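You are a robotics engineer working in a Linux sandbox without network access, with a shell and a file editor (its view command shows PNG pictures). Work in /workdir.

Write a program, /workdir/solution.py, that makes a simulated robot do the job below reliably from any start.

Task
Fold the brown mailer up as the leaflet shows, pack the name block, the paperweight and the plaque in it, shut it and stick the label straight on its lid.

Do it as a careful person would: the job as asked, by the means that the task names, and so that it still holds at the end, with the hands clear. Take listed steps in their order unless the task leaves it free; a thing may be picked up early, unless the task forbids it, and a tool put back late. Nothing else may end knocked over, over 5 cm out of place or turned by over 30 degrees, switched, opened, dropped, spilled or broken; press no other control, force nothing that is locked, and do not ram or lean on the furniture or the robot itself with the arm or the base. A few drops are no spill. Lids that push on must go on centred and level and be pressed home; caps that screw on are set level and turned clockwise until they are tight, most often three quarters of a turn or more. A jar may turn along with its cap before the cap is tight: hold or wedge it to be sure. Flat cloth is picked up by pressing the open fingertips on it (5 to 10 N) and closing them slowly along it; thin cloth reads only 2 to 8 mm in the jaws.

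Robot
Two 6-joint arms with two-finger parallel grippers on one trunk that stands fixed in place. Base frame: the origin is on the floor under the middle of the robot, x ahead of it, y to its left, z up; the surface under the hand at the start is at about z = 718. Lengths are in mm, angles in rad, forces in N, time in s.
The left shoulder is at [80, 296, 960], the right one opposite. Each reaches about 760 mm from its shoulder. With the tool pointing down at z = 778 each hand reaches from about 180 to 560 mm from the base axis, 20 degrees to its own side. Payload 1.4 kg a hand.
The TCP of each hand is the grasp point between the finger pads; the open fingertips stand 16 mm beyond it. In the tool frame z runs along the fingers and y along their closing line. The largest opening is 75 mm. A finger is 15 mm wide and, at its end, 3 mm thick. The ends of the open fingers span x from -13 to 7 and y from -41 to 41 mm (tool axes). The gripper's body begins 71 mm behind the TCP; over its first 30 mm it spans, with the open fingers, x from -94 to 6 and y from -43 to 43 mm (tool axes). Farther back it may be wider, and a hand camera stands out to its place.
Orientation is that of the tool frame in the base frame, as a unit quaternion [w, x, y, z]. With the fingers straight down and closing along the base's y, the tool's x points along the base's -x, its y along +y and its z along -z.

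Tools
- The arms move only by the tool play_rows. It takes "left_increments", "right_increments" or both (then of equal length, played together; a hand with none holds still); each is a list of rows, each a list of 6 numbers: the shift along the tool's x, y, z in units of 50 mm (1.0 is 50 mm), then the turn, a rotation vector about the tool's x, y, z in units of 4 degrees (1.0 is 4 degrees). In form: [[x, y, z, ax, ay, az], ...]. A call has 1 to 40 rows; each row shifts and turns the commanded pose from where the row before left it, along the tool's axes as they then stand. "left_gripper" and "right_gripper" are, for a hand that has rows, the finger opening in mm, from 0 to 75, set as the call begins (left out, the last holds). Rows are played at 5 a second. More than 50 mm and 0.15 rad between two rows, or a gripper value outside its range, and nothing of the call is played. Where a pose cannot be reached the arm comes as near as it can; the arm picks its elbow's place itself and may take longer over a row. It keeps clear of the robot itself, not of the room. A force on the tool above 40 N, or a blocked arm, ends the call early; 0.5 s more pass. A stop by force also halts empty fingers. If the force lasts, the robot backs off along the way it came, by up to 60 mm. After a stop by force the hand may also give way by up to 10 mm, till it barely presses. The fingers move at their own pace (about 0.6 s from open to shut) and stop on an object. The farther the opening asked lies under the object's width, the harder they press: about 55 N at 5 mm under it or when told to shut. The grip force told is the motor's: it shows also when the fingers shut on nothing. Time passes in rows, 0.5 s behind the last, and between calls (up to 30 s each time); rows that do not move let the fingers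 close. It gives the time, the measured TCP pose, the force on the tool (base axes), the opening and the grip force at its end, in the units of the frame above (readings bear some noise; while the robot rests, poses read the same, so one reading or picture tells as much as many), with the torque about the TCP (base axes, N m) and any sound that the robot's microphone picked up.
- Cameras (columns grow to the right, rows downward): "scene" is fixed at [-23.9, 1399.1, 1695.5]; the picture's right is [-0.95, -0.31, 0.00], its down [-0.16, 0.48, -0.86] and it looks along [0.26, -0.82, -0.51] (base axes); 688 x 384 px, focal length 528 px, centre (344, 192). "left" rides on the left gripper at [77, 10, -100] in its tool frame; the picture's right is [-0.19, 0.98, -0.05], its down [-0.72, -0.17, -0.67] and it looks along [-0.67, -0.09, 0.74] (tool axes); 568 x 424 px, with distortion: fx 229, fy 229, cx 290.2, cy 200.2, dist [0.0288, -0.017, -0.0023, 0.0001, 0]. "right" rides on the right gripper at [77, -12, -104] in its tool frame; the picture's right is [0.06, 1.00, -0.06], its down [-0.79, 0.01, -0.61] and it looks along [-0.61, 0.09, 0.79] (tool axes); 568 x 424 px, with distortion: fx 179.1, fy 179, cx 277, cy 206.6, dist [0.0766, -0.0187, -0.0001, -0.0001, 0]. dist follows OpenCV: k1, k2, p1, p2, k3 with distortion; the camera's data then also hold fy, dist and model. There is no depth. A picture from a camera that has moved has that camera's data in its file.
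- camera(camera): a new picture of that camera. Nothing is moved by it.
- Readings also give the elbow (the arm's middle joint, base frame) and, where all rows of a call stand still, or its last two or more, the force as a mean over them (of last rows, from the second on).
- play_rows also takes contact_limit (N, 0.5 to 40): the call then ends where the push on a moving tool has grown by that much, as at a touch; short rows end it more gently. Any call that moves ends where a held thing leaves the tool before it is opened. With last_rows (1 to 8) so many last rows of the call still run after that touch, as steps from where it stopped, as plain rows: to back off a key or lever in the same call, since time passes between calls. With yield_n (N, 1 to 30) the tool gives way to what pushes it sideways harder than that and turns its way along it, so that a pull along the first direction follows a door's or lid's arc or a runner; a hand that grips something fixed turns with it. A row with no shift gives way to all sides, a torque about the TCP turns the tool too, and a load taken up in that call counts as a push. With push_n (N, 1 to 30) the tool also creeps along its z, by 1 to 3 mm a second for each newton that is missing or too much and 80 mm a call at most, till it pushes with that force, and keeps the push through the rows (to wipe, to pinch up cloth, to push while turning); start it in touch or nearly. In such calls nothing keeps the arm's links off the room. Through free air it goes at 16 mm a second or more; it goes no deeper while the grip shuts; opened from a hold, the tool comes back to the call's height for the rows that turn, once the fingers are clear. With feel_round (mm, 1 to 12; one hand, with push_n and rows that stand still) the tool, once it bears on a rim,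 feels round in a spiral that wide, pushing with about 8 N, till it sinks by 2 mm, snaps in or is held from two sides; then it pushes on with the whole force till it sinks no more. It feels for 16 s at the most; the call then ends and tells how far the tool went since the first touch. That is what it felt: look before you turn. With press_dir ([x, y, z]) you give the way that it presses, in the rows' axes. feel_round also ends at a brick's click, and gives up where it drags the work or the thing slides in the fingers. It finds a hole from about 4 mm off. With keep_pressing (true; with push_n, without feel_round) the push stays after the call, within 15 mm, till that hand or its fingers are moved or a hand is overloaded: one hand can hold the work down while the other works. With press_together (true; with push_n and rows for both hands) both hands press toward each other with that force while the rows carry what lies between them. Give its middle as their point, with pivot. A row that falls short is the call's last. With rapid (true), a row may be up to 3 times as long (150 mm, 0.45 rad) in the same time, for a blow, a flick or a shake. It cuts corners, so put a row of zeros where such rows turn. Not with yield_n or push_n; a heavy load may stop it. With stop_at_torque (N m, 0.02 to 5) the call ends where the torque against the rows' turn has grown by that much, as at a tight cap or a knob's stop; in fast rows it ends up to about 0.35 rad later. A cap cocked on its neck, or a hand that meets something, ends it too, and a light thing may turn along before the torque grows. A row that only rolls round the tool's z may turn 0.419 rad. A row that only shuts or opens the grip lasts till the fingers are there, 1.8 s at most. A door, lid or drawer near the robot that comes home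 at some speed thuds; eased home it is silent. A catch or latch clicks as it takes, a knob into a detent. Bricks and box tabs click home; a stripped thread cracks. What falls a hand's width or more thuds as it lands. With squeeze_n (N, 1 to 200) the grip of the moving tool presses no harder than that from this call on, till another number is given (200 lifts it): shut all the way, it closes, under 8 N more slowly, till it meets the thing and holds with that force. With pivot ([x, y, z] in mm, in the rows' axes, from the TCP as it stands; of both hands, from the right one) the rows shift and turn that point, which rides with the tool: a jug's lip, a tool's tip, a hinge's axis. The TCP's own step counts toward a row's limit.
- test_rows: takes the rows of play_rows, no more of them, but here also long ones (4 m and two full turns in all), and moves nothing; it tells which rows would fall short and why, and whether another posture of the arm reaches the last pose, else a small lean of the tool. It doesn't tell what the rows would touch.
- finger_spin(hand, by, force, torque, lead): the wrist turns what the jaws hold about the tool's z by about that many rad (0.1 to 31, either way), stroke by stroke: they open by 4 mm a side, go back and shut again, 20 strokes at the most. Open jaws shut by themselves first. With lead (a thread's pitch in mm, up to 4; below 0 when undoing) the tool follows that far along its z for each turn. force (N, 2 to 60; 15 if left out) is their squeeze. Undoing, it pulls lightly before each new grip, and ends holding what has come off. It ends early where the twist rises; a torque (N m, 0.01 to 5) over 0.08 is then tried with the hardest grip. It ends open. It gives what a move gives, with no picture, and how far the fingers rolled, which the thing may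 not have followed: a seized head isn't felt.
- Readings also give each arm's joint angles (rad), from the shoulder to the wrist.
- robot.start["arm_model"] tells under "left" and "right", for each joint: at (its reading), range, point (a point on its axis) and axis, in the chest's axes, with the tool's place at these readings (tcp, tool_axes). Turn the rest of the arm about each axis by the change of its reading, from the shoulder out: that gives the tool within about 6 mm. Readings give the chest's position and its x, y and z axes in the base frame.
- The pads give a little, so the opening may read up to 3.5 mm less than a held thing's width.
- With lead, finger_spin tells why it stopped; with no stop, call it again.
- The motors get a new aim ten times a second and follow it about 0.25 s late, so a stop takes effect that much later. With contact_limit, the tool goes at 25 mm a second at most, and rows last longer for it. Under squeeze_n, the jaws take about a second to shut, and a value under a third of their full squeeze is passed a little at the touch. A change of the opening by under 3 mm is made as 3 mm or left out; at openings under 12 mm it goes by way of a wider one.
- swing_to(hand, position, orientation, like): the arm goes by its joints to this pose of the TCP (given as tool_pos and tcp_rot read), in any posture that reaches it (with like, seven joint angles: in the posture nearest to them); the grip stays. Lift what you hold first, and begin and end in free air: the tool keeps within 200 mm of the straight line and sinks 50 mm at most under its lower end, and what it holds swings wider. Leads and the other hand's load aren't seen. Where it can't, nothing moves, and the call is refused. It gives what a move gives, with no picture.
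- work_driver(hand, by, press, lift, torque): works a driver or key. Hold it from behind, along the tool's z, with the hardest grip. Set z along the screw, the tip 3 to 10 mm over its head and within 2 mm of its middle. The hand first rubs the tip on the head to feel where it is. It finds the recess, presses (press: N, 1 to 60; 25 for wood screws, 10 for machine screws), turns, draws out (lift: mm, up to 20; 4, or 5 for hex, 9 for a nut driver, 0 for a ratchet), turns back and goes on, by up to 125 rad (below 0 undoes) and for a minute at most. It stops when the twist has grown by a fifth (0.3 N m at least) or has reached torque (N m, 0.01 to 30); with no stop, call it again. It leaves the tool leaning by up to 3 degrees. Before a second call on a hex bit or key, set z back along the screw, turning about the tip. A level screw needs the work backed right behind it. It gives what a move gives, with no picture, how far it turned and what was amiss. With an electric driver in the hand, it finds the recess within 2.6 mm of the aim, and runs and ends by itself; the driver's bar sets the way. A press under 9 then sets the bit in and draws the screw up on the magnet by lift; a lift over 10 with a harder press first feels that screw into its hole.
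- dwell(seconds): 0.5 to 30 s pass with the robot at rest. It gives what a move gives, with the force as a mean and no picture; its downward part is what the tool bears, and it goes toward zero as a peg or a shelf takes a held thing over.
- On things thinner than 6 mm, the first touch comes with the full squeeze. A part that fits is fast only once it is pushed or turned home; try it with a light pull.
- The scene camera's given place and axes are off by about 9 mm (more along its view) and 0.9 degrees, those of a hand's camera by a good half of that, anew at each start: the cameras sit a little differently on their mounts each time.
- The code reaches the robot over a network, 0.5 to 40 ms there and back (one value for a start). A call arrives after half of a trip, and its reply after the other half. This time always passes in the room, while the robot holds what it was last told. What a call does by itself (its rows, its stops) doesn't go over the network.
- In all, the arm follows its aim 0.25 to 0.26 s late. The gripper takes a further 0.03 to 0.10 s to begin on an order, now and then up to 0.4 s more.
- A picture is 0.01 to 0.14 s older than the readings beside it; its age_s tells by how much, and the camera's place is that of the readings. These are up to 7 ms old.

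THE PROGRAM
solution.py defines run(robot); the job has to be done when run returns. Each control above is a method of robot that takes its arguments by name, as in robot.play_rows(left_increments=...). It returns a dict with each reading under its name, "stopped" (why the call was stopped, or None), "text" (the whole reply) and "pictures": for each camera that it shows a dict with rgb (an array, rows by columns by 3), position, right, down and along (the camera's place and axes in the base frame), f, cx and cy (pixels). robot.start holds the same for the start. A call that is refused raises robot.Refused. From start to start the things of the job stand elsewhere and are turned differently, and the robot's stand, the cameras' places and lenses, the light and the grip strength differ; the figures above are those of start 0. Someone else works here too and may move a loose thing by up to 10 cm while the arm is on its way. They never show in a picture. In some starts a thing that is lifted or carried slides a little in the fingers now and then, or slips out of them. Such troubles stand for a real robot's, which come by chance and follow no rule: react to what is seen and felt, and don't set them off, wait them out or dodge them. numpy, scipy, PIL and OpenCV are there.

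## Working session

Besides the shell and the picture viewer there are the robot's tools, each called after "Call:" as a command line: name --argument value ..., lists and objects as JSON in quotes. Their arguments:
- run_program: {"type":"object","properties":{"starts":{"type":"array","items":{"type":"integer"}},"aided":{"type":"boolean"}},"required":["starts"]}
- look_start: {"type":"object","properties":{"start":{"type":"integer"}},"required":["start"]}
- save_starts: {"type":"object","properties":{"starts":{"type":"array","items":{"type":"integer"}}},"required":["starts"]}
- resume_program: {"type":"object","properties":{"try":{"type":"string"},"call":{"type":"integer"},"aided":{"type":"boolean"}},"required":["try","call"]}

Start 0 reads:
clock: 0.0
left_tool_pos: [309.3, 243.9, 933.6]
left_tcp_rot: [-0.001, 0.003, 1.0, -0.003]
left_ft_force: [0.3, -0.3, 0.4]
left_ft_torque: [-0.02, -0.02, 0.0]
left_finger_gap: 74.9
left_gripper_force: 0.1
left_joint angles: [0.187, 0.119, 0.0, 1.885, 1.14, 1.566, 0.182]
left_elbow: [110.1, 290.0, 1222.2]
right_tool_pos: [268.5, -49.8, 958.1]
right_tcp_rot: [0.0, -0.003, 1.0, 0.003]
right_ft_force: [-0.8, -0.3, -0.3]
right_ft_torque: [-0.02, 0.01, 0.0]
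right_finger_gap: 74.9
right_gripper_force: 0.0
right_joint angles: [0.78, 0.319, 0.0, 1.541, 1.278, 1.566, 0.775]
right_elbow: [132.9, -228.1, 1211.1]
chest position: [-0.1, -0.2, 960.1]
chest axes: [[1.0, -0.0003, 0.0], [0.0003, 1.0, 0.0], [0.0, 0.0, 1.0]]
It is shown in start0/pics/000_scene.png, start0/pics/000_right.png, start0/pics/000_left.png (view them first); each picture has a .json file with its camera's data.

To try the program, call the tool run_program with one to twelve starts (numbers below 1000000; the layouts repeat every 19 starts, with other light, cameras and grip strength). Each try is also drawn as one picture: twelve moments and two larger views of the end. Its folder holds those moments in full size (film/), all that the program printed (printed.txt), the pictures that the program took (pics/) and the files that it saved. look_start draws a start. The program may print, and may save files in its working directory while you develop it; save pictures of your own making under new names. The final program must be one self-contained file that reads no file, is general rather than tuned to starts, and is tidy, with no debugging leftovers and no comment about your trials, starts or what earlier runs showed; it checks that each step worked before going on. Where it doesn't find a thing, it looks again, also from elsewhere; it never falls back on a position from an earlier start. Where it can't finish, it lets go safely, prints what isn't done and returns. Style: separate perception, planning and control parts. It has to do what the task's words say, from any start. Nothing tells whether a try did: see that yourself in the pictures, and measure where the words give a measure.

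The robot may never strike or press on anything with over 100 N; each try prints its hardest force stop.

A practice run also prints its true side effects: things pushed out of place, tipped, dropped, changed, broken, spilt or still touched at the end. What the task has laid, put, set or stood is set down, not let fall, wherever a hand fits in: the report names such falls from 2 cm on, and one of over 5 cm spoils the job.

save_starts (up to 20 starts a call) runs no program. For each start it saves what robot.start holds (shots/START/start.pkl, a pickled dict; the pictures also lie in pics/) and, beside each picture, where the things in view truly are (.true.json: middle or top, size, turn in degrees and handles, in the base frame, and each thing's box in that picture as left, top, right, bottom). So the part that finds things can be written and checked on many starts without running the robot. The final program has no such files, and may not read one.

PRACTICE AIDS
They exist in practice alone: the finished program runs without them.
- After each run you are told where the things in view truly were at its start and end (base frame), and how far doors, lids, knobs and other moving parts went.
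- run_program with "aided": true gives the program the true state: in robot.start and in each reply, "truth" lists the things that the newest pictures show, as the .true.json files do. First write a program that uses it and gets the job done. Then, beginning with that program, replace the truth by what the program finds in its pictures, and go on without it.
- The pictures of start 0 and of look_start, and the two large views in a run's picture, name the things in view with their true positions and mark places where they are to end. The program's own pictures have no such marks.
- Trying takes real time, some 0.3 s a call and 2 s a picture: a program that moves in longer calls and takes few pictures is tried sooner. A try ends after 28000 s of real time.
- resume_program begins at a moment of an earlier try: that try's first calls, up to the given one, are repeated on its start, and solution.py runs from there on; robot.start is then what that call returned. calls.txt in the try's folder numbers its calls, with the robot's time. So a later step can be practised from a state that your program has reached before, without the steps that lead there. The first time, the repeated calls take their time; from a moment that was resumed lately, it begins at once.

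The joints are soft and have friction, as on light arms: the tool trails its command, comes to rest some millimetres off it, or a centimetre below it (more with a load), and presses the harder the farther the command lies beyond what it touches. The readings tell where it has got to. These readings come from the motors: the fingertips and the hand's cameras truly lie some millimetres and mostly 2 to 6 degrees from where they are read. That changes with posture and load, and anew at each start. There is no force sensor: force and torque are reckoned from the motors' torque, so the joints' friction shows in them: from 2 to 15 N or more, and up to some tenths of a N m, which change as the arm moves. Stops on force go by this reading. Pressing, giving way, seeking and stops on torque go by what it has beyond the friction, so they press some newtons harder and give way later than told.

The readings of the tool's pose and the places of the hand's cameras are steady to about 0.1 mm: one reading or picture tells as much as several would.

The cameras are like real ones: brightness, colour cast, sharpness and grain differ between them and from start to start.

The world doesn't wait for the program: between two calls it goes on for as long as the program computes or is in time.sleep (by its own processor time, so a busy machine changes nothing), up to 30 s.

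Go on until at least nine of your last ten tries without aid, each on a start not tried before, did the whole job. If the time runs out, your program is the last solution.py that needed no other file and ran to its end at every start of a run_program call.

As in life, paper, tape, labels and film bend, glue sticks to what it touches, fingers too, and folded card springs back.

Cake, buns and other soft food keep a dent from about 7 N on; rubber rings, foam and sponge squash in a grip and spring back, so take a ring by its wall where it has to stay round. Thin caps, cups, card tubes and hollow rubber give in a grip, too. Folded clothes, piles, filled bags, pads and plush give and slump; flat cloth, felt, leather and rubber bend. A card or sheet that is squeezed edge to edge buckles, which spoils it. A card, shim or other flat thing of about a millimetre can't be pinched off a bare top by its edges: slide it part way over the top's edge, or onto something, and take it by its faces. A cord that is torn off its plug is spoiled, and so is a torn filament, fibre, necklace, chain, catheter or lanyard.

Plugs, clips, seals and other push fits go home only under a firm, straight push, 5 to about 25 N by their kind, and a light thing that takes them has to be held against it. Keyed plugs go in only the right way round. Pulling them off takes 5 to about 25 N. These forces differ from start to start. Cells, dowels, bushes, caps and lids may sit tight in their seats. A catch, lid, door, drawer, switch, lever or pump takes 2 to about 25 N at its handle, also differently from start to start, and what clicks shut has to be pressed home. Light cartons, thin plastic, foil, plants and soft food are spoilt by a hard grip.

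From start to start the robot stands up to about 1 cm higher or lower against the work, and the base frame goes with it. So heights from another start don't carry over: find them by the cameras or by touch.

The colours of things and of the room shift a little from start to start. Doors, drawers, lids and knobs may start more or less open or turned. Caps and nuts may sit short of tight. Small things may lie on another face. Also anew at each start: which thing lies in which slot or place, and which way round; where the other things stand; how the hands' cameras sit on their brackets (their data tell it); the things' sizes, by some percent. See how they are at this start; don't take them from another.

```bash
cd /workdir; ls -laR . | head -50; cat start0/pics/*.json; nproc; free -g; python3 -V
```

```text
.:
total 16
drwxr-xr-x  4 agent agent 4096 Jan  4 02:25 .
drwxr-xr-x 22 root  root  4096 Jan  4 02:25 ..
drwxr-xr-x  2 agent agent 4096 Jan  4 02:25 pics
drwxr-xr-x  3 agent agent 4096 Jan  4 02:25 start0

./pics:
total 8
drwxr-xr-x 2 agent agent 4096 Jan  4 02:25 .
drwxr-xr-x 4 agent agent 4096 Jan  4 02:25 ..

./start0:
total 12
drwxr-xr-x 3 agent agent 4096 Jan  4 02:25 .
drwxr-xr-x 4 agent agent 4096 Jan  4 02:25 ..
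drwxr-xr-x 2 agent agent 4096 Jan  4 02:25 pics

./start0/pics:
total 1160
drwxr-xr-x 2 agent agent   4096 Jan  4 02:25 .
drwxr-xr-x 3 agent agent   4096 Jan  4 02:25 ..
-rw-r--r-- 1 agent agent    274 Jan  1  1970 000_left.json
-rw-r--r-- 1 agent agent 318823 Jan  1  1970 000_left.png
-rw-r--r-- 1 agent agent    275 Jan  1  1970 000_right.json
-rw-r--r-- 1 agent agent 377286 Jan  1  1970 000_right.png
-rw-r--r-- 1 agent agent    197 Jan  1  1970 000_scene.json
-rw-r--r-- 1 agent agent 464241 Jan  1  1970 000_scene.png
{"position": [231.2, 255.2, 1033.7], "right": [0.1884, 0.9813, 0.0394], "down": [0.7213, -0.1656, 0.6725], "along": [0.6665, -0.0983, -0.739], "f": 229.0, "cx": 290.2, "cy": 200.2, "fy": 229.0, "dist": [0.0288, -0.017, -0.0023, 0.0001, 0], "model": "radial", "age_s": 0.049}{"position": [190.3, -60.9, 1062.8], "right": [-0.0714, 0.9954, 0.0644], "down": [0.7897, 0.017, 0.6133], "along": [0.6093, 0.0947, -0.7872], "f": 179.1, "cx": 277.0, "cy": 206.6, "fy": 179.0, "dist": [0.0766, -0.0187, -0.0001, -0.0001, 0], "model": "radial", "age_s": 0.019}{"position": [-23.9, 1399.1, 1695.5], "right": [-0.9519, -0.3065, 0.0], "down": [-0.156, 0.4844, -0.8608], "along": [0.2638, -0.8194, -0.5089], "f": 527.5, "cx": 344.0, "cy": 192.0, "age_s": 0.042}2
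               total        used        free      shared  buff/cache   available
Mem:               3           0           3           0           0           3
Swap:              0           0           0
Python 3.13.15
```

View /workdir/start0/pics/000_scene.png

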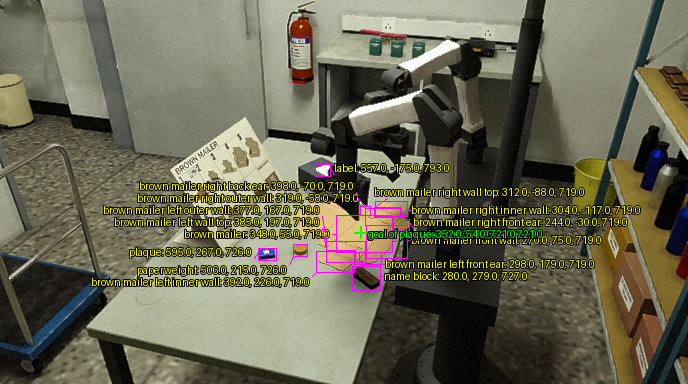

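View /workdir/start0/pics/000_right.png

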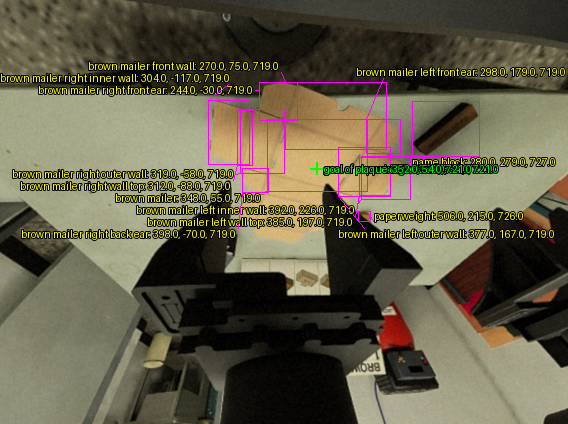

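View /workdir/start0/pics/000_left.png

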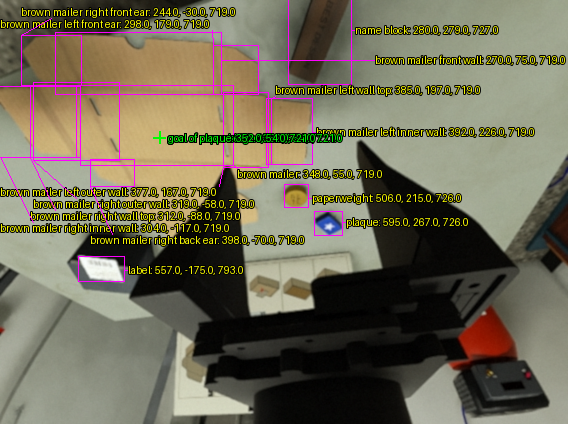

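Call:
save_starts --starts '[0,1,2,3,4,5,6,7,8,9,10,11,12,13,14,15,16,17,18]'

```text
shots/0: start.pkl, pics/000_scene.true.json, pics/000_right.true.json, pics/000_left.true.json
shots/1: start.pkl, pics/000_scene.true.json, pics/000_right.true.json, pics/000_left.true.json
shots/2: start.pkl, pics/000_scene.true.json, pics/000_right.true.json, pics/000_left.true.json
shots/3: start.pkl, pics/000_scene.true.json, pics/000_right.true.json, pics/000_left.true.json
shots/4: start.pkl, pics/000_scene.true.json, pics/000_right.true.json, pics/000_left.true.json
shots/5: start.pkl, pics/000_scene.true.json, pics/000_right.true.json, pics/000_left.true.json
shots/6: start.pkl, pics/000_scene.true.json, pics/000_right.true.json, pics/000_left.true.json
shots/7: start.pkl, pics/000_scene.true.json, pics/000_right.true.json, pics/000_left.true.json
shots/8: start.pkl, pics/000_scene.true.json, pics/000_right.true.json, pics/000_left.true.json
shots/9: start.pkl, pics/000_scene.true.json, pics/000_right.true.json, pics/000_left.true.json
shots/10: start.pkl, pics/000_scene.true.json, pics/000_right.true.json, pics/000_left.true.json
shots/11: start.pkl, pics/000_scene.true.json, pics/000_right.true.json, pics/000_left.true.json
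shots/12: start.pkl, pics/000_scene.true.json, pics/000_right.true.json, pics/000_left.true.json
shots/13: start.pkl, pics/000_scene.true.json, pics/000_right.true.json, pics/000_left.true.json
shots/14: start.pkl, pics/000_scene.true.json, pics/000_right.true.json, pics/000_left.true.json
shots/15: start.pkl, pics/000_scene.true.json, pics/000_right.true.json, pics/000_left.true.json
shots/16: start.pkl, pics/000_scene.true.json, pics/000_right.true.json, pics/000_left.true.json
shots/17: start.pkl, pics/000_scene.true.json, pics/000_right.true.json, pics/000_left.true.json
shots/18: start.pkl, pics/000_scene.true.json, pics/000_right.true.json, pics/000_left.true.json
```

```bash
cd /workdir; ls -R shots | head -40; cat shots/0/pics/*scene*.true.json; pip list 2>/dev/null
```

```text
shots:
0
1
10
11
12
13
14
15
16
17
18
2
3
4
5
6
7
8
9

shots/0:
pics
start.pkl

shots/0/pics:
000_left.json
000_left.png
000_left.true.json
000_right.json
000_right.png
000_right.true.json
000_scene.json
000_scene.png
000_scene.true.json

shots/1:
pics
start.pkl

{"time_s": 0.0, "things": [{"name": "brown mailer", "centre": [348.0, 55.0, 719.0], "size": [176.0, 107.0, 3.0], "yaw": -104.0, "tilt": 0, "foot_top_z": [718.0, 721.0], "box": [336, 215, 392, 252]}, {"name": "name block", "centre": [280.0, 279.0, 727.0], "size": [86.0, 34.0, 18.0], "yaw": -32.0, "tilt": 0, "foot_top_z": [718.0, 736.0], "box": [352, 266, 380, 290]}, {"name": "brown mailer inside", "top": [352.0, 54.0, 721.0], "size": [132.0, 80.0], "yaw": -104.0}, {"name": "paperweight", "centre": [506.0, 215.0, 726.0], "size": [42.0, 42.0, 16.0], "yaw": 172.0, "tilt": 0, "foot_top_z": [718.0, 734.0], "box": [293, 244, 307, 256]}, {"name": "plaque", "centre": [595.0, 267.0, 726.0], "size": [50.0, 34.0, 16.0], "yaw": -151.0, "tilt":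 0, "foot_top_z": [718.0, 734.0], "box": [258, 248, 276, 260]}, {"name": "label", "centre": [557.0, -175.0, 793.0], "size": [60.0, 80.0, 0.0], "yaw": -118.0, "tilt": 0, "foot_top_z": [792.0, 794.0], "box": [315, 164, 330, 176]}, {"name": "brown mailer left front ear", "centre": [298.0, 179.0, 719.0], "handles": [[306.0, 196.0, 719.0]], "moves": "turns", "axis": [0.97, -0.25, 0.0], "pivot": [290.0, 157.0, 719.0], "now": -0.0, "shut_open": [90.0, 0.0], "box": [359, 252, 381, 264]}, {"name": "brown mailer left inner wall", "centre": [392.0, 226.0, 719.0], "handles": [[397.0, 245.0, 719.0]], "moves": "turns", "axis": [0.97, -0.25, 0.0], "pivot": [385.0, 200.0, 719.0], "now": 0.0, "shut_open": [90.0, 0.0], "box": [316, 251, 354, 272]}, {"name": "brown mailer left wall top", "centre": [385.0, 197.0, 719.0], "moves": "turns", "axis": [0.97, -0.25, 0.0], "pivot": [384.0, 193.0, 719.0], "now": 0.0, "shut_open": [90.0, 0.0], "box": [326, 250, 355, 262]}, {"name": "brown mailer left outer wall", "centre": [377.0, 167.0, 719.0], "moves": "turns", "axis": [0.97, -0.25, 0.0], "pivot": [370.0, 140.0, 719.0], "now": -0.0, "shut_open": [90.0, 0.0], "box": [326, 241, 365, 262]}, {"name": "brown mailer right front ear", "centre": [244.0, -30.0, 719.0], "handles": [[243.0, -49.0, 719.0]], "moves": "turns", "axis": [-0.97, 0.25, 0.0], "pivot": [248.0, -7.0, 719.0], "now": -0.0, "shut_open": [90.0, 0.0], "box": [393, 219, 409, 230]}, {"name": "brown mailer right outer wall", "centre": [319.0, -58.0, 719.0], "moves": "turns", "axis": [-0.97, 0.25, 0.0], "pivot": [326.0, -31.0, 719.0], "now": -0.0, "shut_open": [90.0, 0.0], "box": [365, 208, 401, 225]}, {"name": "brown mailer right wall top", "centre": [312.0, -88.0, 719.0], "moves": "turns", "axis": [-0.97, 0.25, 0.0], "pivot": [312.0, -84.0,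 719.0], "now": 0.0, "shut_open": [90.0, 0.0], "box": [374, 207, 400, 217]}, {"name": "brown mailer right inner wall", "centre": [304.0, -117.0, 719.0], "handles": [[299.0, -136.0, 719.0]], "moves": "turns", "axis": [-0.97, 0.25, 0.0], "pivot": [311.0, -91.0, 719.0], "now": 0.0, "shut_open": [90.0, 0.0], "box": [375, 201, 407, 216]}, {"name": "brown mailer front wall", "centre": [270.0, 75.0, 719.0], "moves": "turns", "axis": [0.25, 0.97, 0.0], "pivot": [296.0, 68.0, 719.0], "now": 0.0, "shut_open": [90.0, 0.0], "box": [366, 225, 407, 258]}, {"name": "brown mailer right back ear", "centre": [398.0, -70.0, 719.0], "handles": [[390.0, -87.0, 719.0]], "moves": "turns", "axis": [-0.97, 0.25, 0.0], "pivot": [406.0, -48.0, 719.0], "now": 0.0, "shut_open": [90.0, 0.0], "box": [360, 206, 370, 215]}]}
```

```bash
cd /workdir; cat > show_true.py <<'E'
import json,sys,glob
def things(s):
    d={}
    for f in sorted(glob.glob(f'shots/{s}/pics/*.true.json')):
        for t in json.load(open(f))['things']:
            d[t['name']]=t
    return d
if __name__=='__main__':
    for s in range(19):
        d=things(s)
        print(s)
        for n in ['brown mailer','name block','paperweight','plaque','label']:
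            if n in d: print('   ',n,d[n]['centre'],d[n]['size'],d[n]['yaw'],d[n]['tilt'])
        print('    other',[n.replace('brown mailer ','') for n in d if n not in ['brown mailer','name block','paperweight','plaque','label'] and 'wall' not in n and 'ear' not in n])
E
python3 show_true.py; python3 -c "
import pickle
d=pickle.load(open('shots/0/start.pkl','rb'))
for k,v in d.items():
    if k!='pictures': print(k,':',v)
print({k:list(v) for k,v in d['pictures'].items()})
import cv2,scipy,numpy;print(cv2.__version__,scipy.__version__,numpy.__version__)
"; python3 -c "import matplotlib"; python3 -c "import mujoco"; which gcc
```

```text
0
    brown mailer [348.0, 55.0, 719.0] [176.0, 107.0, 3.0] -104.0 0
    name block [280.0, 279.0, 727.0] [86.0, 34.0, 18.0] -32.0 0
    paperweight [506.0, 215.0, 726.0] [42.0, 42.0, 16.0] 172.0 0
    plaque [595.0, 267.0, 726.0] [50.0, 34.0, 16.0] -151.0 0
    label [557.0, -175.0, 793.0] [60.0, 80.0, 0.0] -118.0 0
    other ['inside']
1
    brown mailer [268.0, 51.0, 714.0] [176.0, 107.0, 3.0] -99.0 0
    name block [263.0, 327.0, 722.0] [86.0, 34.0, 18.0] -121.0 0
    paperweight [461.0, 191.0, 721.0] [42.0, 42.0, 16.0] -138.0 0
    plaque [355.0, 290.0, 721.0] [50.0, 34.0, 16.0] -44.0 0
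    label [353.0, -410.0, 788.0] [60.0, 80.0, 0.0] -89.0 0
    other ['inside', 'left lid wing']
2
    brown mailer [346.0, 165.0, 723.0] [176.0, 107.0, 3.0] -51.0 0
    name block [196.0, 552.0, 731.0] [86.0, 34.0, 18.0] 126.0 0
    paperweight [304.0, 385.0, 730.0] [42.0, 42.0, 16.0] -175.0 0
    plaque [305.0, 564.0, 730.0] [50.0, 34.0, 16.0] 176.0 0
    label [355.0, -132.0, 797.0] [60.0, 80.0, 0.0] -42.0 0
    other ['inside', 'label feeder']
3
    brown mailer [435.0, -40.0, 731.0] [176.0, 107.0, 3.0] -28.0 0
    name block [375.0, 213.0, 738.0] [86.0, 34.0, 18.0] 95.0 0
    paperweight [597.0, 316.0, 737.0] [42.0, 42.0, 16.0] -91.0 0
    plaque [504.0, 346.0, 737.0] [50.0, 34.0, 16.0] 166.0 0
    label [477.0, -305.0, 805.0] [60.0, 80.0, 0.0] -62.0 0
    other ['inside', 'left lid wing']
4
    brown mailer [338.0, 125.0, 726.0] [176.0, 107.0, 3.0] -86.0 0
    name block [283.0, 359.0, 733.0] [86.0, 34.0, 18.0] -179.0 0
    paperweight [490.0, 408.0, 732.0] [42.0, 42.0, 16.0] 7.0 0
    plaque [638.0, 377.0, 732.0] [50.0, 34.0, 16.0] -77.0 0
    label [514.0, -128.0, 800.0] [60.0, 80.0, 0.0] -102.0 0
    other ['inside']
5
    brown mailer [424.0, 35.0, 727.0] [176.0, 107.0, 3.0] -129.0 0
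    name block [550.0, 258.0, 735.0] [86.0, 34.0, 18.0] -27.0 0
    paperweight [452.0, 266.0, 734.0] [42.0, 42.0, 16.0] 74.0 0
    plaque [660.0, 200.0, 734.0] [50.0, 34.0, 16.0] -131.0 0
    label [504.0, -354.0, 801.0] [60.0, 80.0, 0.0] -87.0 0
    other ['inside', 'right lid wing']
6
    brown mailer [243.0, -30.0, 719.0] [176.0, 107.0, 3.0] -91.0 0
    name block [233.0, 241.0, 726.0] [86.0, 34.0, 18.0] -6.0 0
    paperweight [455.0, 175.0, 725.0] [42.0, 42.0, 16.0] 85.0 0
    plaque [366.0, 205.0, 725.0] [50.0, 34.0, 16.0] 28.0 0
    label [338.0, -445.0, 792.0] [60.0, 80.0, 0.0] -71.0 0
    other ['inside', 'right lid wing', 'left lid wing', 'lid']
7
    brown mailer [394.0, 45.0, 721.0] [176.0, 107.0, 3.0] -142.0 0
    name block [310.0, 250.0, 729.0] [86.0, 34.0, 18.0] 92.0 0
    paperweight [392.0, 348.0, 728.0] [42.0, 42.0, 16.0] -152.0 0
    plaque [484.0, 423.0, 728.0] [50.0, 34.0, 16.0] 45.0 0
    label [491.0, -299.0, 795.0] [60.0, 80.0, 0.0] -91.0 0
    other ['inside', 'label feeder', 'right lid wing']
8
    brown mailer [458.0, 58.0, 726.0] [176.0, 107.0, 3.0] 168.0 0
    name block [267.0, 302.0, 733.0] [86.0, 34.0, 18.0] 65.0 0
    paperweight [361.0, 422.0, 732.0] [42.0, 42.0, 16.0] -68.0 0
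    plaque [478.0, 274.0, 732.0] [50.0, 34.0, 16.0] -171.0 0
    label [549.0, -261.0, 800.0] [60.0, 80.0, 0.0] -78.0 0
    other ['inside', 'right lid wing', 'lid', 'tuck flap', 'left lid wing']
9
    brown mailer [341.0, -165.0, 715.0] [176.0, 107.0, 3.0] 79.0 0
    name block [319.0, 81.0, 723.0] [86.0, 34.0, 18.0] -119.0 0
    paperweight [553.0, -99.0, 722.0] [42.0, 42.0, 16.0] 153.0 0
    plaque [508.0, -57.0, 722.0] [50.0, 34.0, 16.0] 48.0 0
    label [108.0, -501.0, 789.0] [60.0, 80.0, 0.0] -112.0 0
    other ['inside', 'left lid wing', 'lid', 'leaflet']
10
    brown mailer [321.0, -77.0, 727.0] [176.0, 107.0, 3.0] -104.0 0
    name block [330.0, 171.0, 734.0] [86.0, 34.0, 18.0] -35.0 0
    paperweight [588.0, -34.0, 733.0] [42.0, 42.0, 16.0] -159.0 0
    plaque [451.0, 144.0, 733.0] [50.0, 34.0, 16.0] 52.0 0
    label [234.0, -475.0, 801.0] [60.0, 80.0, 0.0] -115.0 0
    other ['inside']
11
    brown mailer [315.0, -92.0, 713.0] [176.0, 107.0, 3.0] -105.0 0
    name block [281.0, 161.0, 721.0] [86.0, 34.0, 18.0] 94.0 0
    paperweight [530.0, 44.0, 720.0] [42.0, 42.0, 16.0] -143.0 0
    plaque [645.0, 91.0, 720.0] [50.0, 34.0, 16.0] -23.0 0
    label [280.0, -502.0, 787.0] [60.0, 80.0, 0.0] -77.0 0
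    other ['inside', 'right lid wing', 'lid']
12
    brown mailer [511.0, 172.0, 722.0] [176.0, 107.0, 3.0] 162.0 0
    name block [329.0, 469.0, 729.0] [86.0, 34.0, 18.0] -57.0 0
    paperweight [412.0, 360.0, 728.0] [42.0, 42.0, 16.0] 90.0 0
    plaque [491.0, 343.0, 728.0] [50.0, 34.0, 16.0] 74.0 0
    label [506.0, -257.0, 796.0] [60.0, 80.0, 0.0] -57.0 0
    other ['inside', 'right lid wing', 'tuck flap', 'lid', 'left lid wing']
13
    brown mailer [316.0, 127.0, 730.0] [176.0, 107.0, 3.0] -135.0 0
    name block [207.0, 340.0, 738.0] [86.0, 34.0, 18.0] 72.0 0
    paperweight [376.0, 382.0, 737.0] [42.0, 42.0, 16.0] -75.0 0
    plaque [269.0, 448.0, 737.0] [50.0, 34.0, 16.0] 128.0 0
    label [390.0, -197.0, 804.0] [60.0, 80.0, 0.0] -90.0 0
    other ['inside', 'right lid wing', 'lid']
14
    brown mailer [410.0, 15.0, 723.0] [176.0, 107.0, 3.0] -104.0 0
    name block [585.0, 172.0, 730.0] [86.0, 34.0, 18.0] 44.0 0
    paperweight [419.0, 371.0, 729.0] [42.0, 42.0, 16.0] -82.0 0
    plaque [430.0, 281.0, 729.0] [50.0, 34.0, 16.0] -94.0 0
    label [569.0, -254.0, 797.0] [60.0, 80.0, 0.0] -50.0 0
    other ['inside', 'right lid wing']
15
    brown mailer [473.0, -41.0, 729.0] [176.0, 107.0, 3.0] 144.0 0
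    name block [279.0, 285.0, 736.0] [86.0, 34.0, 18.0] 45.0 0
    paperweight [367.0, 245.0, 735.0] [42.0, 42.0, 16.0] 34.0 0
    plaque [454.0, 275.0, 735.0] [50.0, 34.0, 16.0] 29.0 0
    label [497.0, -376.0, 803.0] [60.0, 80.0, 0.0] -52.0 0
    other ['inside', 'lid', 'right lid wing', 'tuck flap', 'left lid wing']
16
    brown mailer [401.0, -133.0, 714.0] [176.0, 107.0, 3.0] -79.0 0
    name block [513.0, 178.0, 722.0] [86.0, 34.0, 18.0] -80.0 0
    paperweight [637.0, 142.0, 721.0] [42.0, 42.0, 16.0] 123.0 0
    plaque [483.0, 74.0, 721.0] [50.0, 34.0, 16.0] 59.0 0
    label [480.0, -420.0, 788.0] [60.0, 80.0, 0.0] -111.0 0
    other ['inside', 'right lid wing', 'label feeder']
17
    brown mailer [451.0, -50.0, 729.0] [176.0, 107.0, 3.0] -25.0 0
    name block [403.0, 373.0, 737.0] [86.0, 34.0, 18.0] -93.0 0
    paperweight [505.0, 316.0, 736.0] [42.0, 42.0, 16.0] 33.0 0
    plaque [351.0, 282.0, 736.0] [50.0, 34.0, 16.0] 152.0 0
    label [560.0, -261.0, 803.0] [60.0, 80.0, 0.0] -78.0 0
    other ['inside', 'left lid wing', 'lid', 'tuck flap', 'right lid wing']
18
    brown mailer [326.0, -6.0, 712.0] [176.0, 107.0, 3.0] -51.0 0
    name block [236.0, 461.0, 720.0] [86.0, 34.0, 18.0] 154.0 0
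    paperweight [545.0, 282.0, 719.0] [42.0, 42.0, 16.0] 81.0 0
    plaque [437.0, 247.0, 719.0] [50.0, 34.0, 16.0] -67.0 0
    label [526.0, -283.0, 786.0] [60.0, 80.0, 0.0] -121.0 0
    other ['inside', 'left lid wing', 'tuck flap', 'lid']
stopped : None
text : clock: 0.0
left_tool_pos: [309.3, 243.9, 933.6]
left_tcp_rot: [-0.001, 0.003, 1.0, -0.003]
left_ft_force: [0.3, -0.3, 0.4]
left_ft_torque: [-0.02, -0.02, 0.0]
left_finger_gap: 74.9
left_gripper_force: 0.1
left_joint angles: [0.187, 0.119, 0.0, 1.885, 1.14, 1.566, 0.182]
left_elbow: [110.1, 290.0, 1222.2]
right_tool_pos: [268.5, -49.8, 958.1]
right_tcp_rot: [0.0, -0.003, 1.0, 0.003]
right_ft_force: [-0.8, -0.3, -0.3]
right_ft_torque: [-0.02, 0.01, 0.0]
right_finger_gap: 74.9
right_gripper_force: 0.0
right_joint angles: [0.78, 0.319, 0.0, 1.541, 1.278, 1.566, 0.775]
right_elbow: [132.9, -228.1, 1211.1]
chest position: [-0.1, -0.2, 960.1]
chest axes: [[1.0, -0.0003, 0.0], [0.0003, 1.0, 0.0], [0.0, 0.0, 1.0]]
clock : 0.0
left_tool_pos : [309.3, 243.9, 933.6]
left_tcp_rot : [-0.001, 0.003, 1.0, -0.003]
left_ft_force : [0.3, -0.3, 0.4]
left_ft_torque : [-0.02, -0.02, 0.0]
left_finger_gap : 74.9
left_gripper_force : 0.1
left_joint angles : [0.187, 0.119, 0.0, 1.885, 1.14, 1.566, 0.182]
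left_elbow : [110.1, 290.0, 1222.2]
right_tool_pos : [268.5, -49.8, 958.1]
right_tcp_rot : [0.0, -0.003, 1.0, 0.003]
right_ft_force : [-0.8, -0.3, -0.3]
right_ft_torque : [-0.02, 0.01, 0.0]
right_finger_gap : 74.9
right_gripper_force : 0.0
right_joint angles : [0.78, 0.319, 0.0, 1.541, 1.278, 1.566, 0.775]
right_elbow : [132.9, -228.1, 1211.1]
chest position : [-0.1, -0.2, 960.1]
chest axes : [[1.0, -0.0003, 0.0], [0.0003, 1.0, 0.0], [0.0, 0.0, 1.0]]
arm_model : {'left': {'at': [0.18675, 0.11886, 0.0, 1.88513, 1.139, 1.56591, 0.18151], 'range': [[-2.58309, 3.01942], [-1.53589, 2.05949], [0.0, 0.0], [0.03491, 3.05433], [-1.53589, 1.53589], [0.03491, 3.10669], [-2.05949, 2.05949]], 'point': [[60.0, 300.0, -40.9], [79.6, 296.3, 0.0], [79.6, 296.3, 0.0], [110.4, 290.4, 262.1], [353.7, 244.5, 213.7], [392.4, 237.2, 139.7], [353.5, 244.4, 104.4]], 'axis': [[0.0, 0.0, -1.0], [0.1856, 0.9826, 0.0], [0.0, 0.0, 0.0], [0.1856, 0.9826, 0.0], [0.1856, 0.9826, 0.0], [0.9826, -0.1856, -0.0016], [0.0024, 0.0045, 1.0]], 'slides': [False, False, False, False, False, False, False], 'tcp': [309.2, 244.0, -26.5], 'tool_axes': [[-1.0, 0.0051, 0.0024], [0.0051, 1.0, -0.0045], [-0.0024, -0.0045, -1.0]]}, 'right': {'at': [0.77964, 0.3194, 0.0, 1.54043, 1.27845, 1.56608, 0.77423], 'range': [[-2.58309, 3.01942], [-1.53589, 2.05949], [0.0, 0.0], [0.03491, 3.05433], [-1.53589, 1.53589], [0.03491, 3.10669], [-2.05949, 2.05949]], 'point': [[60.0, -300.0, -40.9], [74.2, -285.9, 0.0], [74.2, -285.9, 0.0], [133.2, -227.6, 250.6], [312.3, -50.5, 238.3], [340.6, -22.6, 164.5], [312.5, -50.2, 129.0]], 'axis': [[0.0, 0.0, 1.0], [-0.7031, 0.7111, 0.0], [0.0, 0.0, 0.0], [-0.7031, 0.7111, 0.0], [-0.7031, 0.7111, 0.0], [-0.7111, -0.7031, -0.0033], [-0.0009, 0.0056, -1.0]], 'slides': [False, False, False, False,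 False, False, False], 'tcp': [268.4, -49.7, -1.9], 'tool_axes': [[-1.0, -0.0055, 0.0009], [-0.0055, 1.0, 0.0056], [-0.0009, 0.0056, -1.0]]}}
{'scene': ['position', 'right', 'down', 'along', 'f', 'cx', 'cy', 'age_s', 'rgb'], 'right': ['position', 'right', 'down', 'along', 'f', 'cx', 'cy', 'fy', 'dist', 'model', 'age_s', 'rgb'], 'left': ['position', 'right', 'down', 'along', 'f', 'cx', 'cy', 'fy', 'dist', 'model', 'age_s', 'rgb']}
4.12.0 1.16.1 2.3.5Traceback (most recent call last):
  File "<string>", line 1, in <module>
    import matplotlib
ModuleNotFoundError: No module named 'matplotlib'
which: no gcc in (/usr/local/sbin:/usr/local/bin:/usr/sbin:/usr/bin:/sbin:/bin)
```

```bash
cd /workdir; mkdir -p v; python3 -c "
from PIL import Image
im=Image.new('RGB',(4*480,5*330))
for s in range(19):
    a=Image.open(f'shots/{s}/pics/000_scene.png').crop((130,90,450,310)).resize((480,330),Image.LANCZOS)
    im.paste(a,((s%4)*480,(s//4)*330))
im.save('v/a.png')
"
```

```text
(no output)
```

View /workdir/v/a.png

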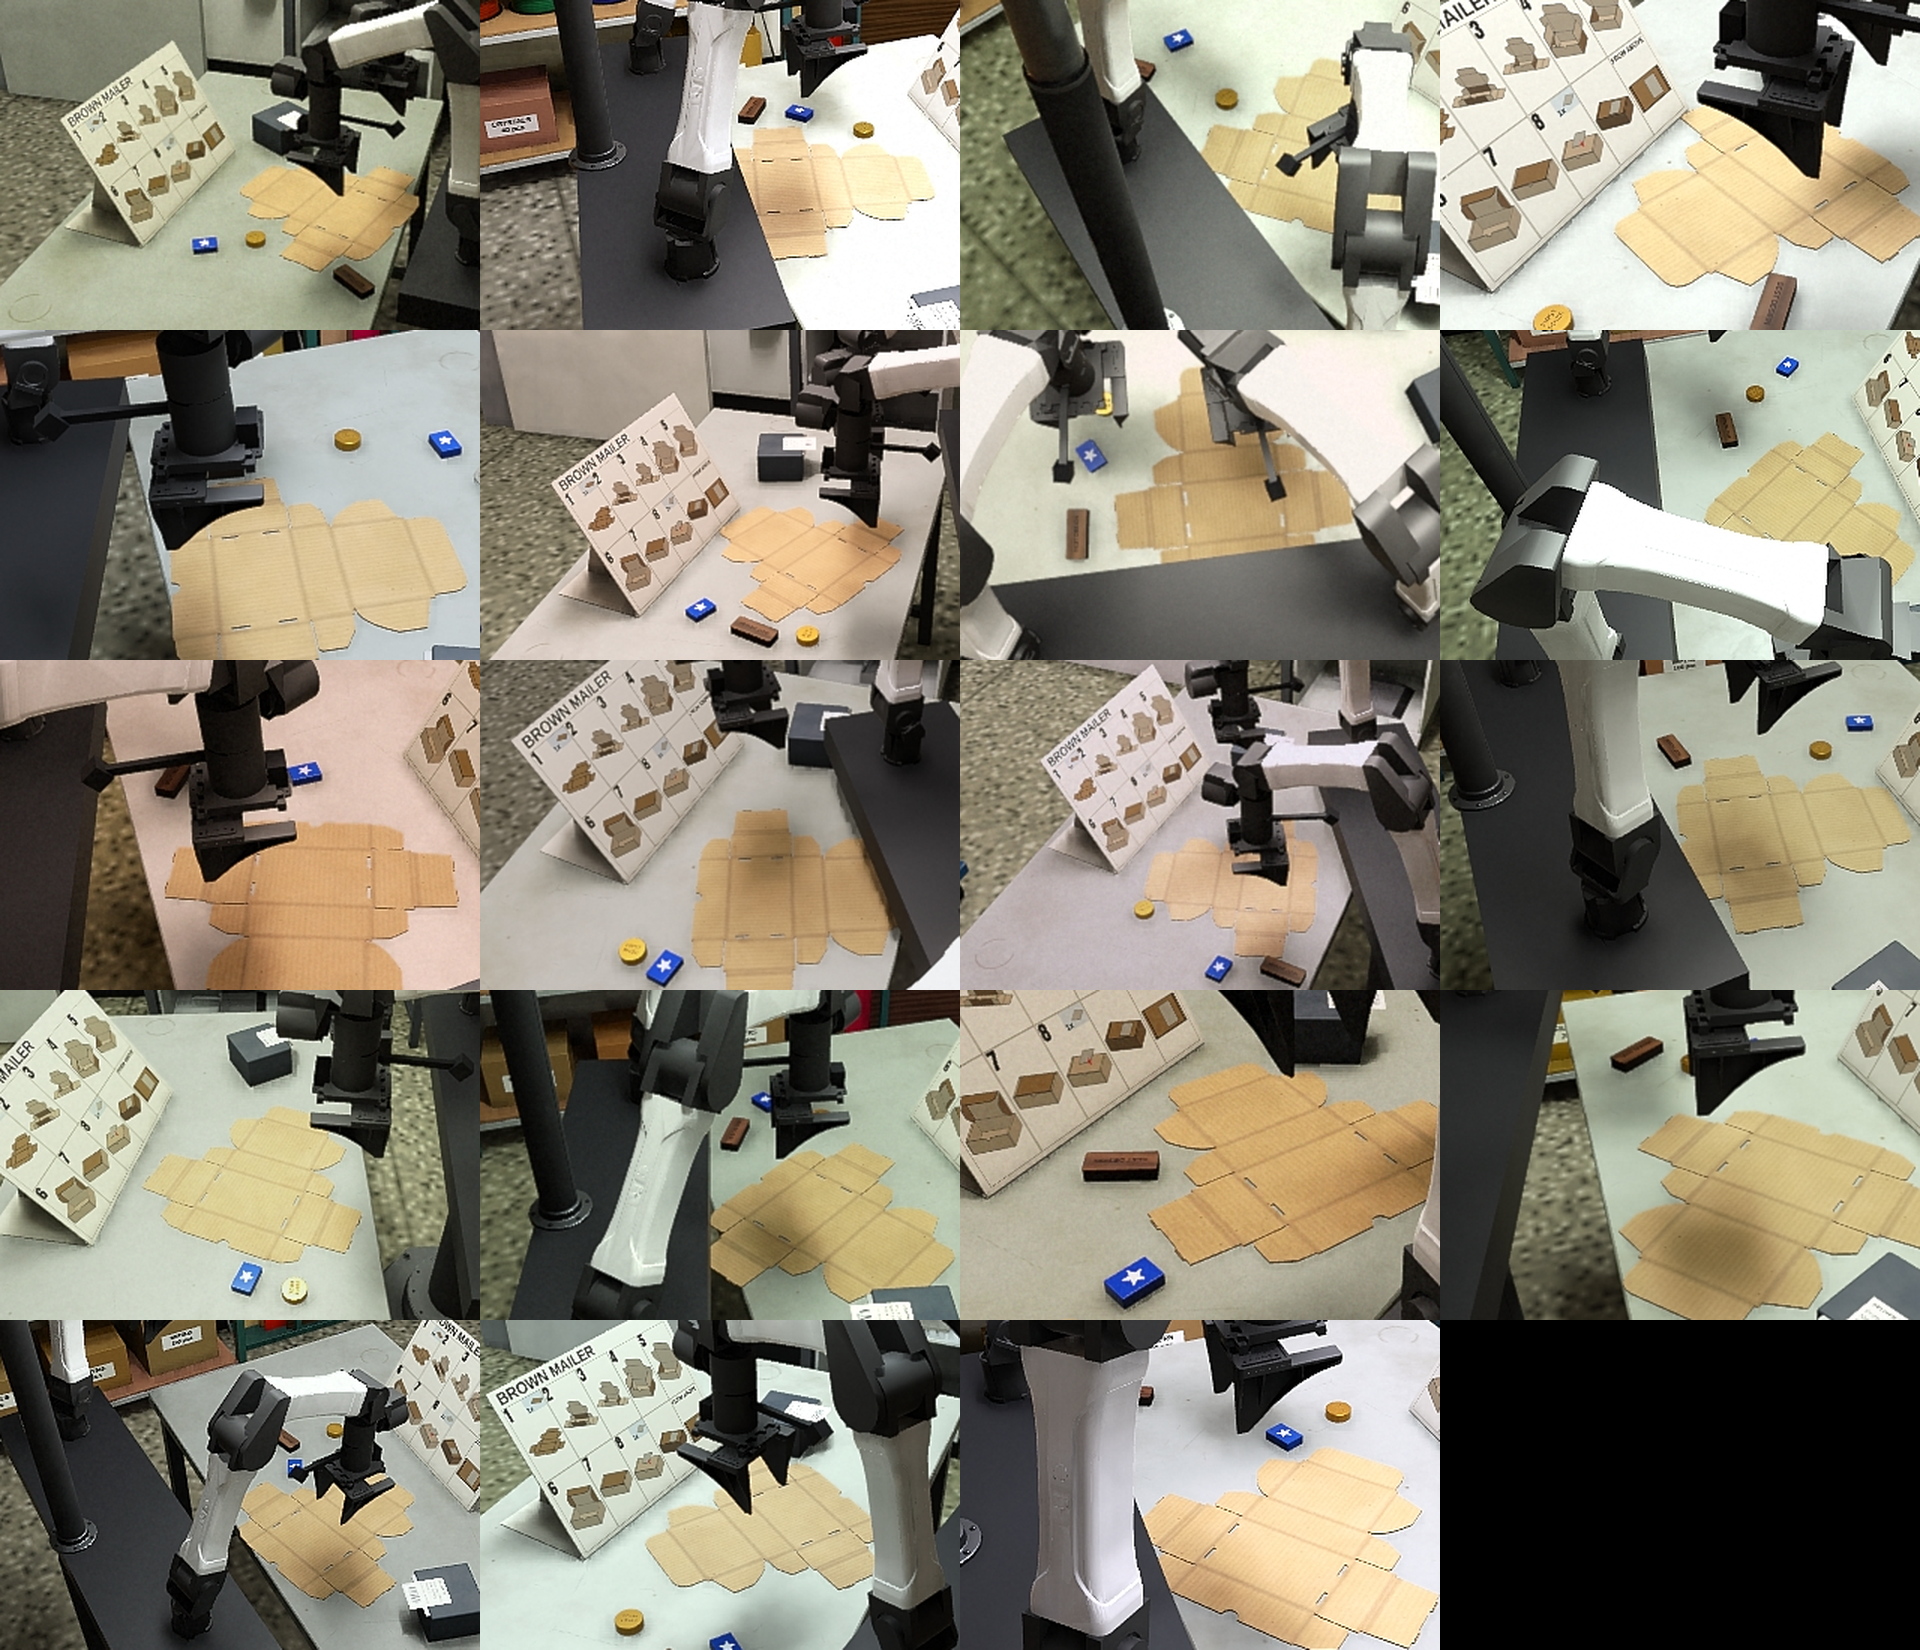

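```bash
cd /workdir; python3 -c "
from PIL import Image
im=Image.new('RGB',(2*1032,2*576))
for i,s in enumerate([3,14,17,9]):
    a=Image.open(f'shots/{s}/pics/000_scene.png').resize((1032,576),Image.LANCZOS)
    im.paste(a,((i%2)*1032,(i//2)*576))
im.save('v/a.png')
"; python3 -c "
from show_true import *
for s in [8]:
  for n,t in things(s).items():
    t=dict(t);t.pop('box',None);print(t)
print(things(9)['leaflet']);print(things(2)['label feeder'],things(2)['label']);print(things(7)['label feeder'],things(7)['label']);print(things(16)['label feeder'],things(16)['label'])
"
```

```text
{'name': 'brown mailer', 'centre': [458.0, 58.0, 726.0], 'size': [176.0, 107.0, 3.0], 'yaw': 168.0, 'tilt': 0, 'foot_top_z': [724.0, 727.0]}
{'name': 'name block', 'centre': [267.0, 302.0, 733.0], 'size': [86.0, 34.0, 18.0], 'yaw': 65.0, 'tilt': 0, 'foot_top_z': [724.0, 742.0]}
{'name': 'brown mailer inside', 'top': [457.0, 54.0, 727.0], 'size': [132.0, 80.0], 'yaw': 168.0}
{'name': 'paperweight', 'centre': [361.0, 422.0, 732.0], 'size': [42.0, 42.0, 16.0], 'yaw': -68.0, 'tilt': 0, 'foot_top_z': [724.0, 740.0]}
{'name': 'plaque', 'centre': [478.0, 274.0, 732.0], 'size': [50.0, 34.0, 16.0], 'yaw': -171.0, 'tilt': 0, 'foot_top_z': [724.0, 740.0]}
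{'name': 'label', 'centre': [549.0, -261.0, 800.0], 'size': [60.0, 80.0, 0.0], 'yaw': -78.0, 'tilt': 0, 'foot_top_z': [799.0, 800.0]}
{'name': 'brown mailer right lid wing', 'centre': [330.0, -80.0, 726.0], 'handles': [[310.0, -87.0, 726.0]], 'moves': 'turns', 'axis': [0.2, 0.98, 0.0], 'pivot': [350.0, -82.0, 726.0], 'now': 0.0, 'shut_open': [90.0, 0.0]}
{'name': 'brown mailer right back ear', 'centre': [335.0, 2.0, 726.0], 'handles': [[318.0, 10.0, 726.0]], 'moves': 'turns', 'axis': [0.2, 0.98, 0.0], 'pivot': [358.0, -5.0, 726.0], 'now': 0.0, 'shut_open': [90.0, 0.0]}
{'name': 'brown mailer lid', 'centre': [425.0, -99.0, 726.0], 'moves': 'turns', 'axis': [-0.98, 0.2, 0.0], 'pivot': [436.0, -48.0, 726.0], 'now': -0.0, 'shut_open': [90.0, 0.0]}
{'name': 'brown mailer back wall', 'centre': [441.0, -21.0, 726.0], 'moves': 'turns', 'axis': [-0.98, 0.2, 0.0], 'pivot': [447.0, 6.0, 726.0], 'now': -0.0, 'shut_open': [90.0, 0.0]}
{'name': 'brown mailer right front ear', 'centre': [368.0, 158.0, 726.0], 'handles': [[349.0, 158.0, 726.0]], 'moves': 'turns', 'axis': [0.2, 0.98, 0.0], 'pivot': [391.0, 156.0, 726.0], 'now': -0.0, 'shut_open': [90.0, 0.0]}
{'name': 'brown mailer tuck flap', 'centre': [410.0, -173.0, 726.0], 'handles': [[406.0, -189.0, 726.0]], 'moves': 'turns', 'axis': [-0.98, 0.2, 0.0], 'pivot': [415.0, -149.0, 726.0], 'now': -0.0, 'shut_open': [90.0, 0.0]}
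{'name': 'brown mailer right outer wall', 'centre': [344.0, 82.0, 726.0], 'moves': 'turns', 'axis': [0.2, 0.98, 0.0], 'pivot': [371.0, 76.0, 726.0], 'now': -0.0, 'shut_open': [90.0, 0.0]}
{'name': 'brown mailer right wall top', 'centre': [314.0, 88.0, 726.0], 'moves': 'turns', 'axis': [0.2, 0.98, 0.0], 'pivot': [317.0, 87.0, 726.0], 'now': 0.0, 'shut_open': [90.0, 0.0]}
{'name': 'brown mailer right inner wall', 'centre': [284.0, 94.0, 726.0], 'handles': [[265.0, 98.0, 726.0]], 'moves': 'turns', 'axis': [0.2, 0.98, 0.0], 'pivot': [311.0, 89.0, 726.0], 'now': 0.0, 'shut_open': [90.0, 0.0]}
{'name': 'brown mailer left lid wing', 'centre': [520.0, -119.0, 726.0], 'handles': [[535.0, -134.0, 726.0]], 'moves': 'turns', 'axis': [-0.2, -0.98, 0.0], 'pivot': [501.0, -113.0, 726.0], 'now': 0.0, 'shut_open': [90.0, 0.0]}
{'name': 'leaflet', 'centre': [502.0, -465.0, 846.0], 'size': [420.0, 193.0, 265.0], 'yaw': -128.0, 'tilt': 0, 'foot_top_z': [714.0, 979.0], 'box': [150, 61, 307, 240]}
{'name': 'label feeder', 'centre': [384.0, -100.0, 759.0], 'size': [120.0, 118.0, 75.0], 'yaw': -42.0, 'tilt': 0, 'foot_top_z': [722.0, 797.0], 'box': [428, 237, 475, 295]} {'name': 'label', 'centre': [355.0, -132.0, 797.0], 'size': [60.0, 80.0, 0.0], 'yaw': -42.0, 'tilt': 0, 'foot_top_z': [796.0, 798.0], 'box': [434, 259, 462, 294]}
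{'name': 'label feeder', 'centre': [534.0, -300.0, 757.0], 'size': [120.0, 118.0, 75.0], 'yaw': -91.0, 'tilt': 0, 'foot_top_z': [720.0, 795.0], 'box': [429, 270, 488, 337]} {'name': 'label', 'centre': [491.0, -299.0, 795.0], 'size': [60.0, 80.0, 0.0], 'yaw': -91.0, 'tilt': 0, 'foot_top_z': [794.0, 796.0]}
{'name': 'label feeder', 'centre': [520.0, -435.0, 750.0], 'size': [120.0, 118.0, 75.0], 'yaw': -111.0, 'tilt': 0, 'foot_top_z': [713.0, 788.0], 'box': [404, 252, 455, 305]} {'name': 'label', 'centre': [480.0, -420.0, 788.0], 'size': [60.0, 80.0, 0.0], 'yaw': -111.0, 'tilt': 0, 'foot_top_z': [787.0, 789.0], 'box': [398, 262, 431, 283]}
```

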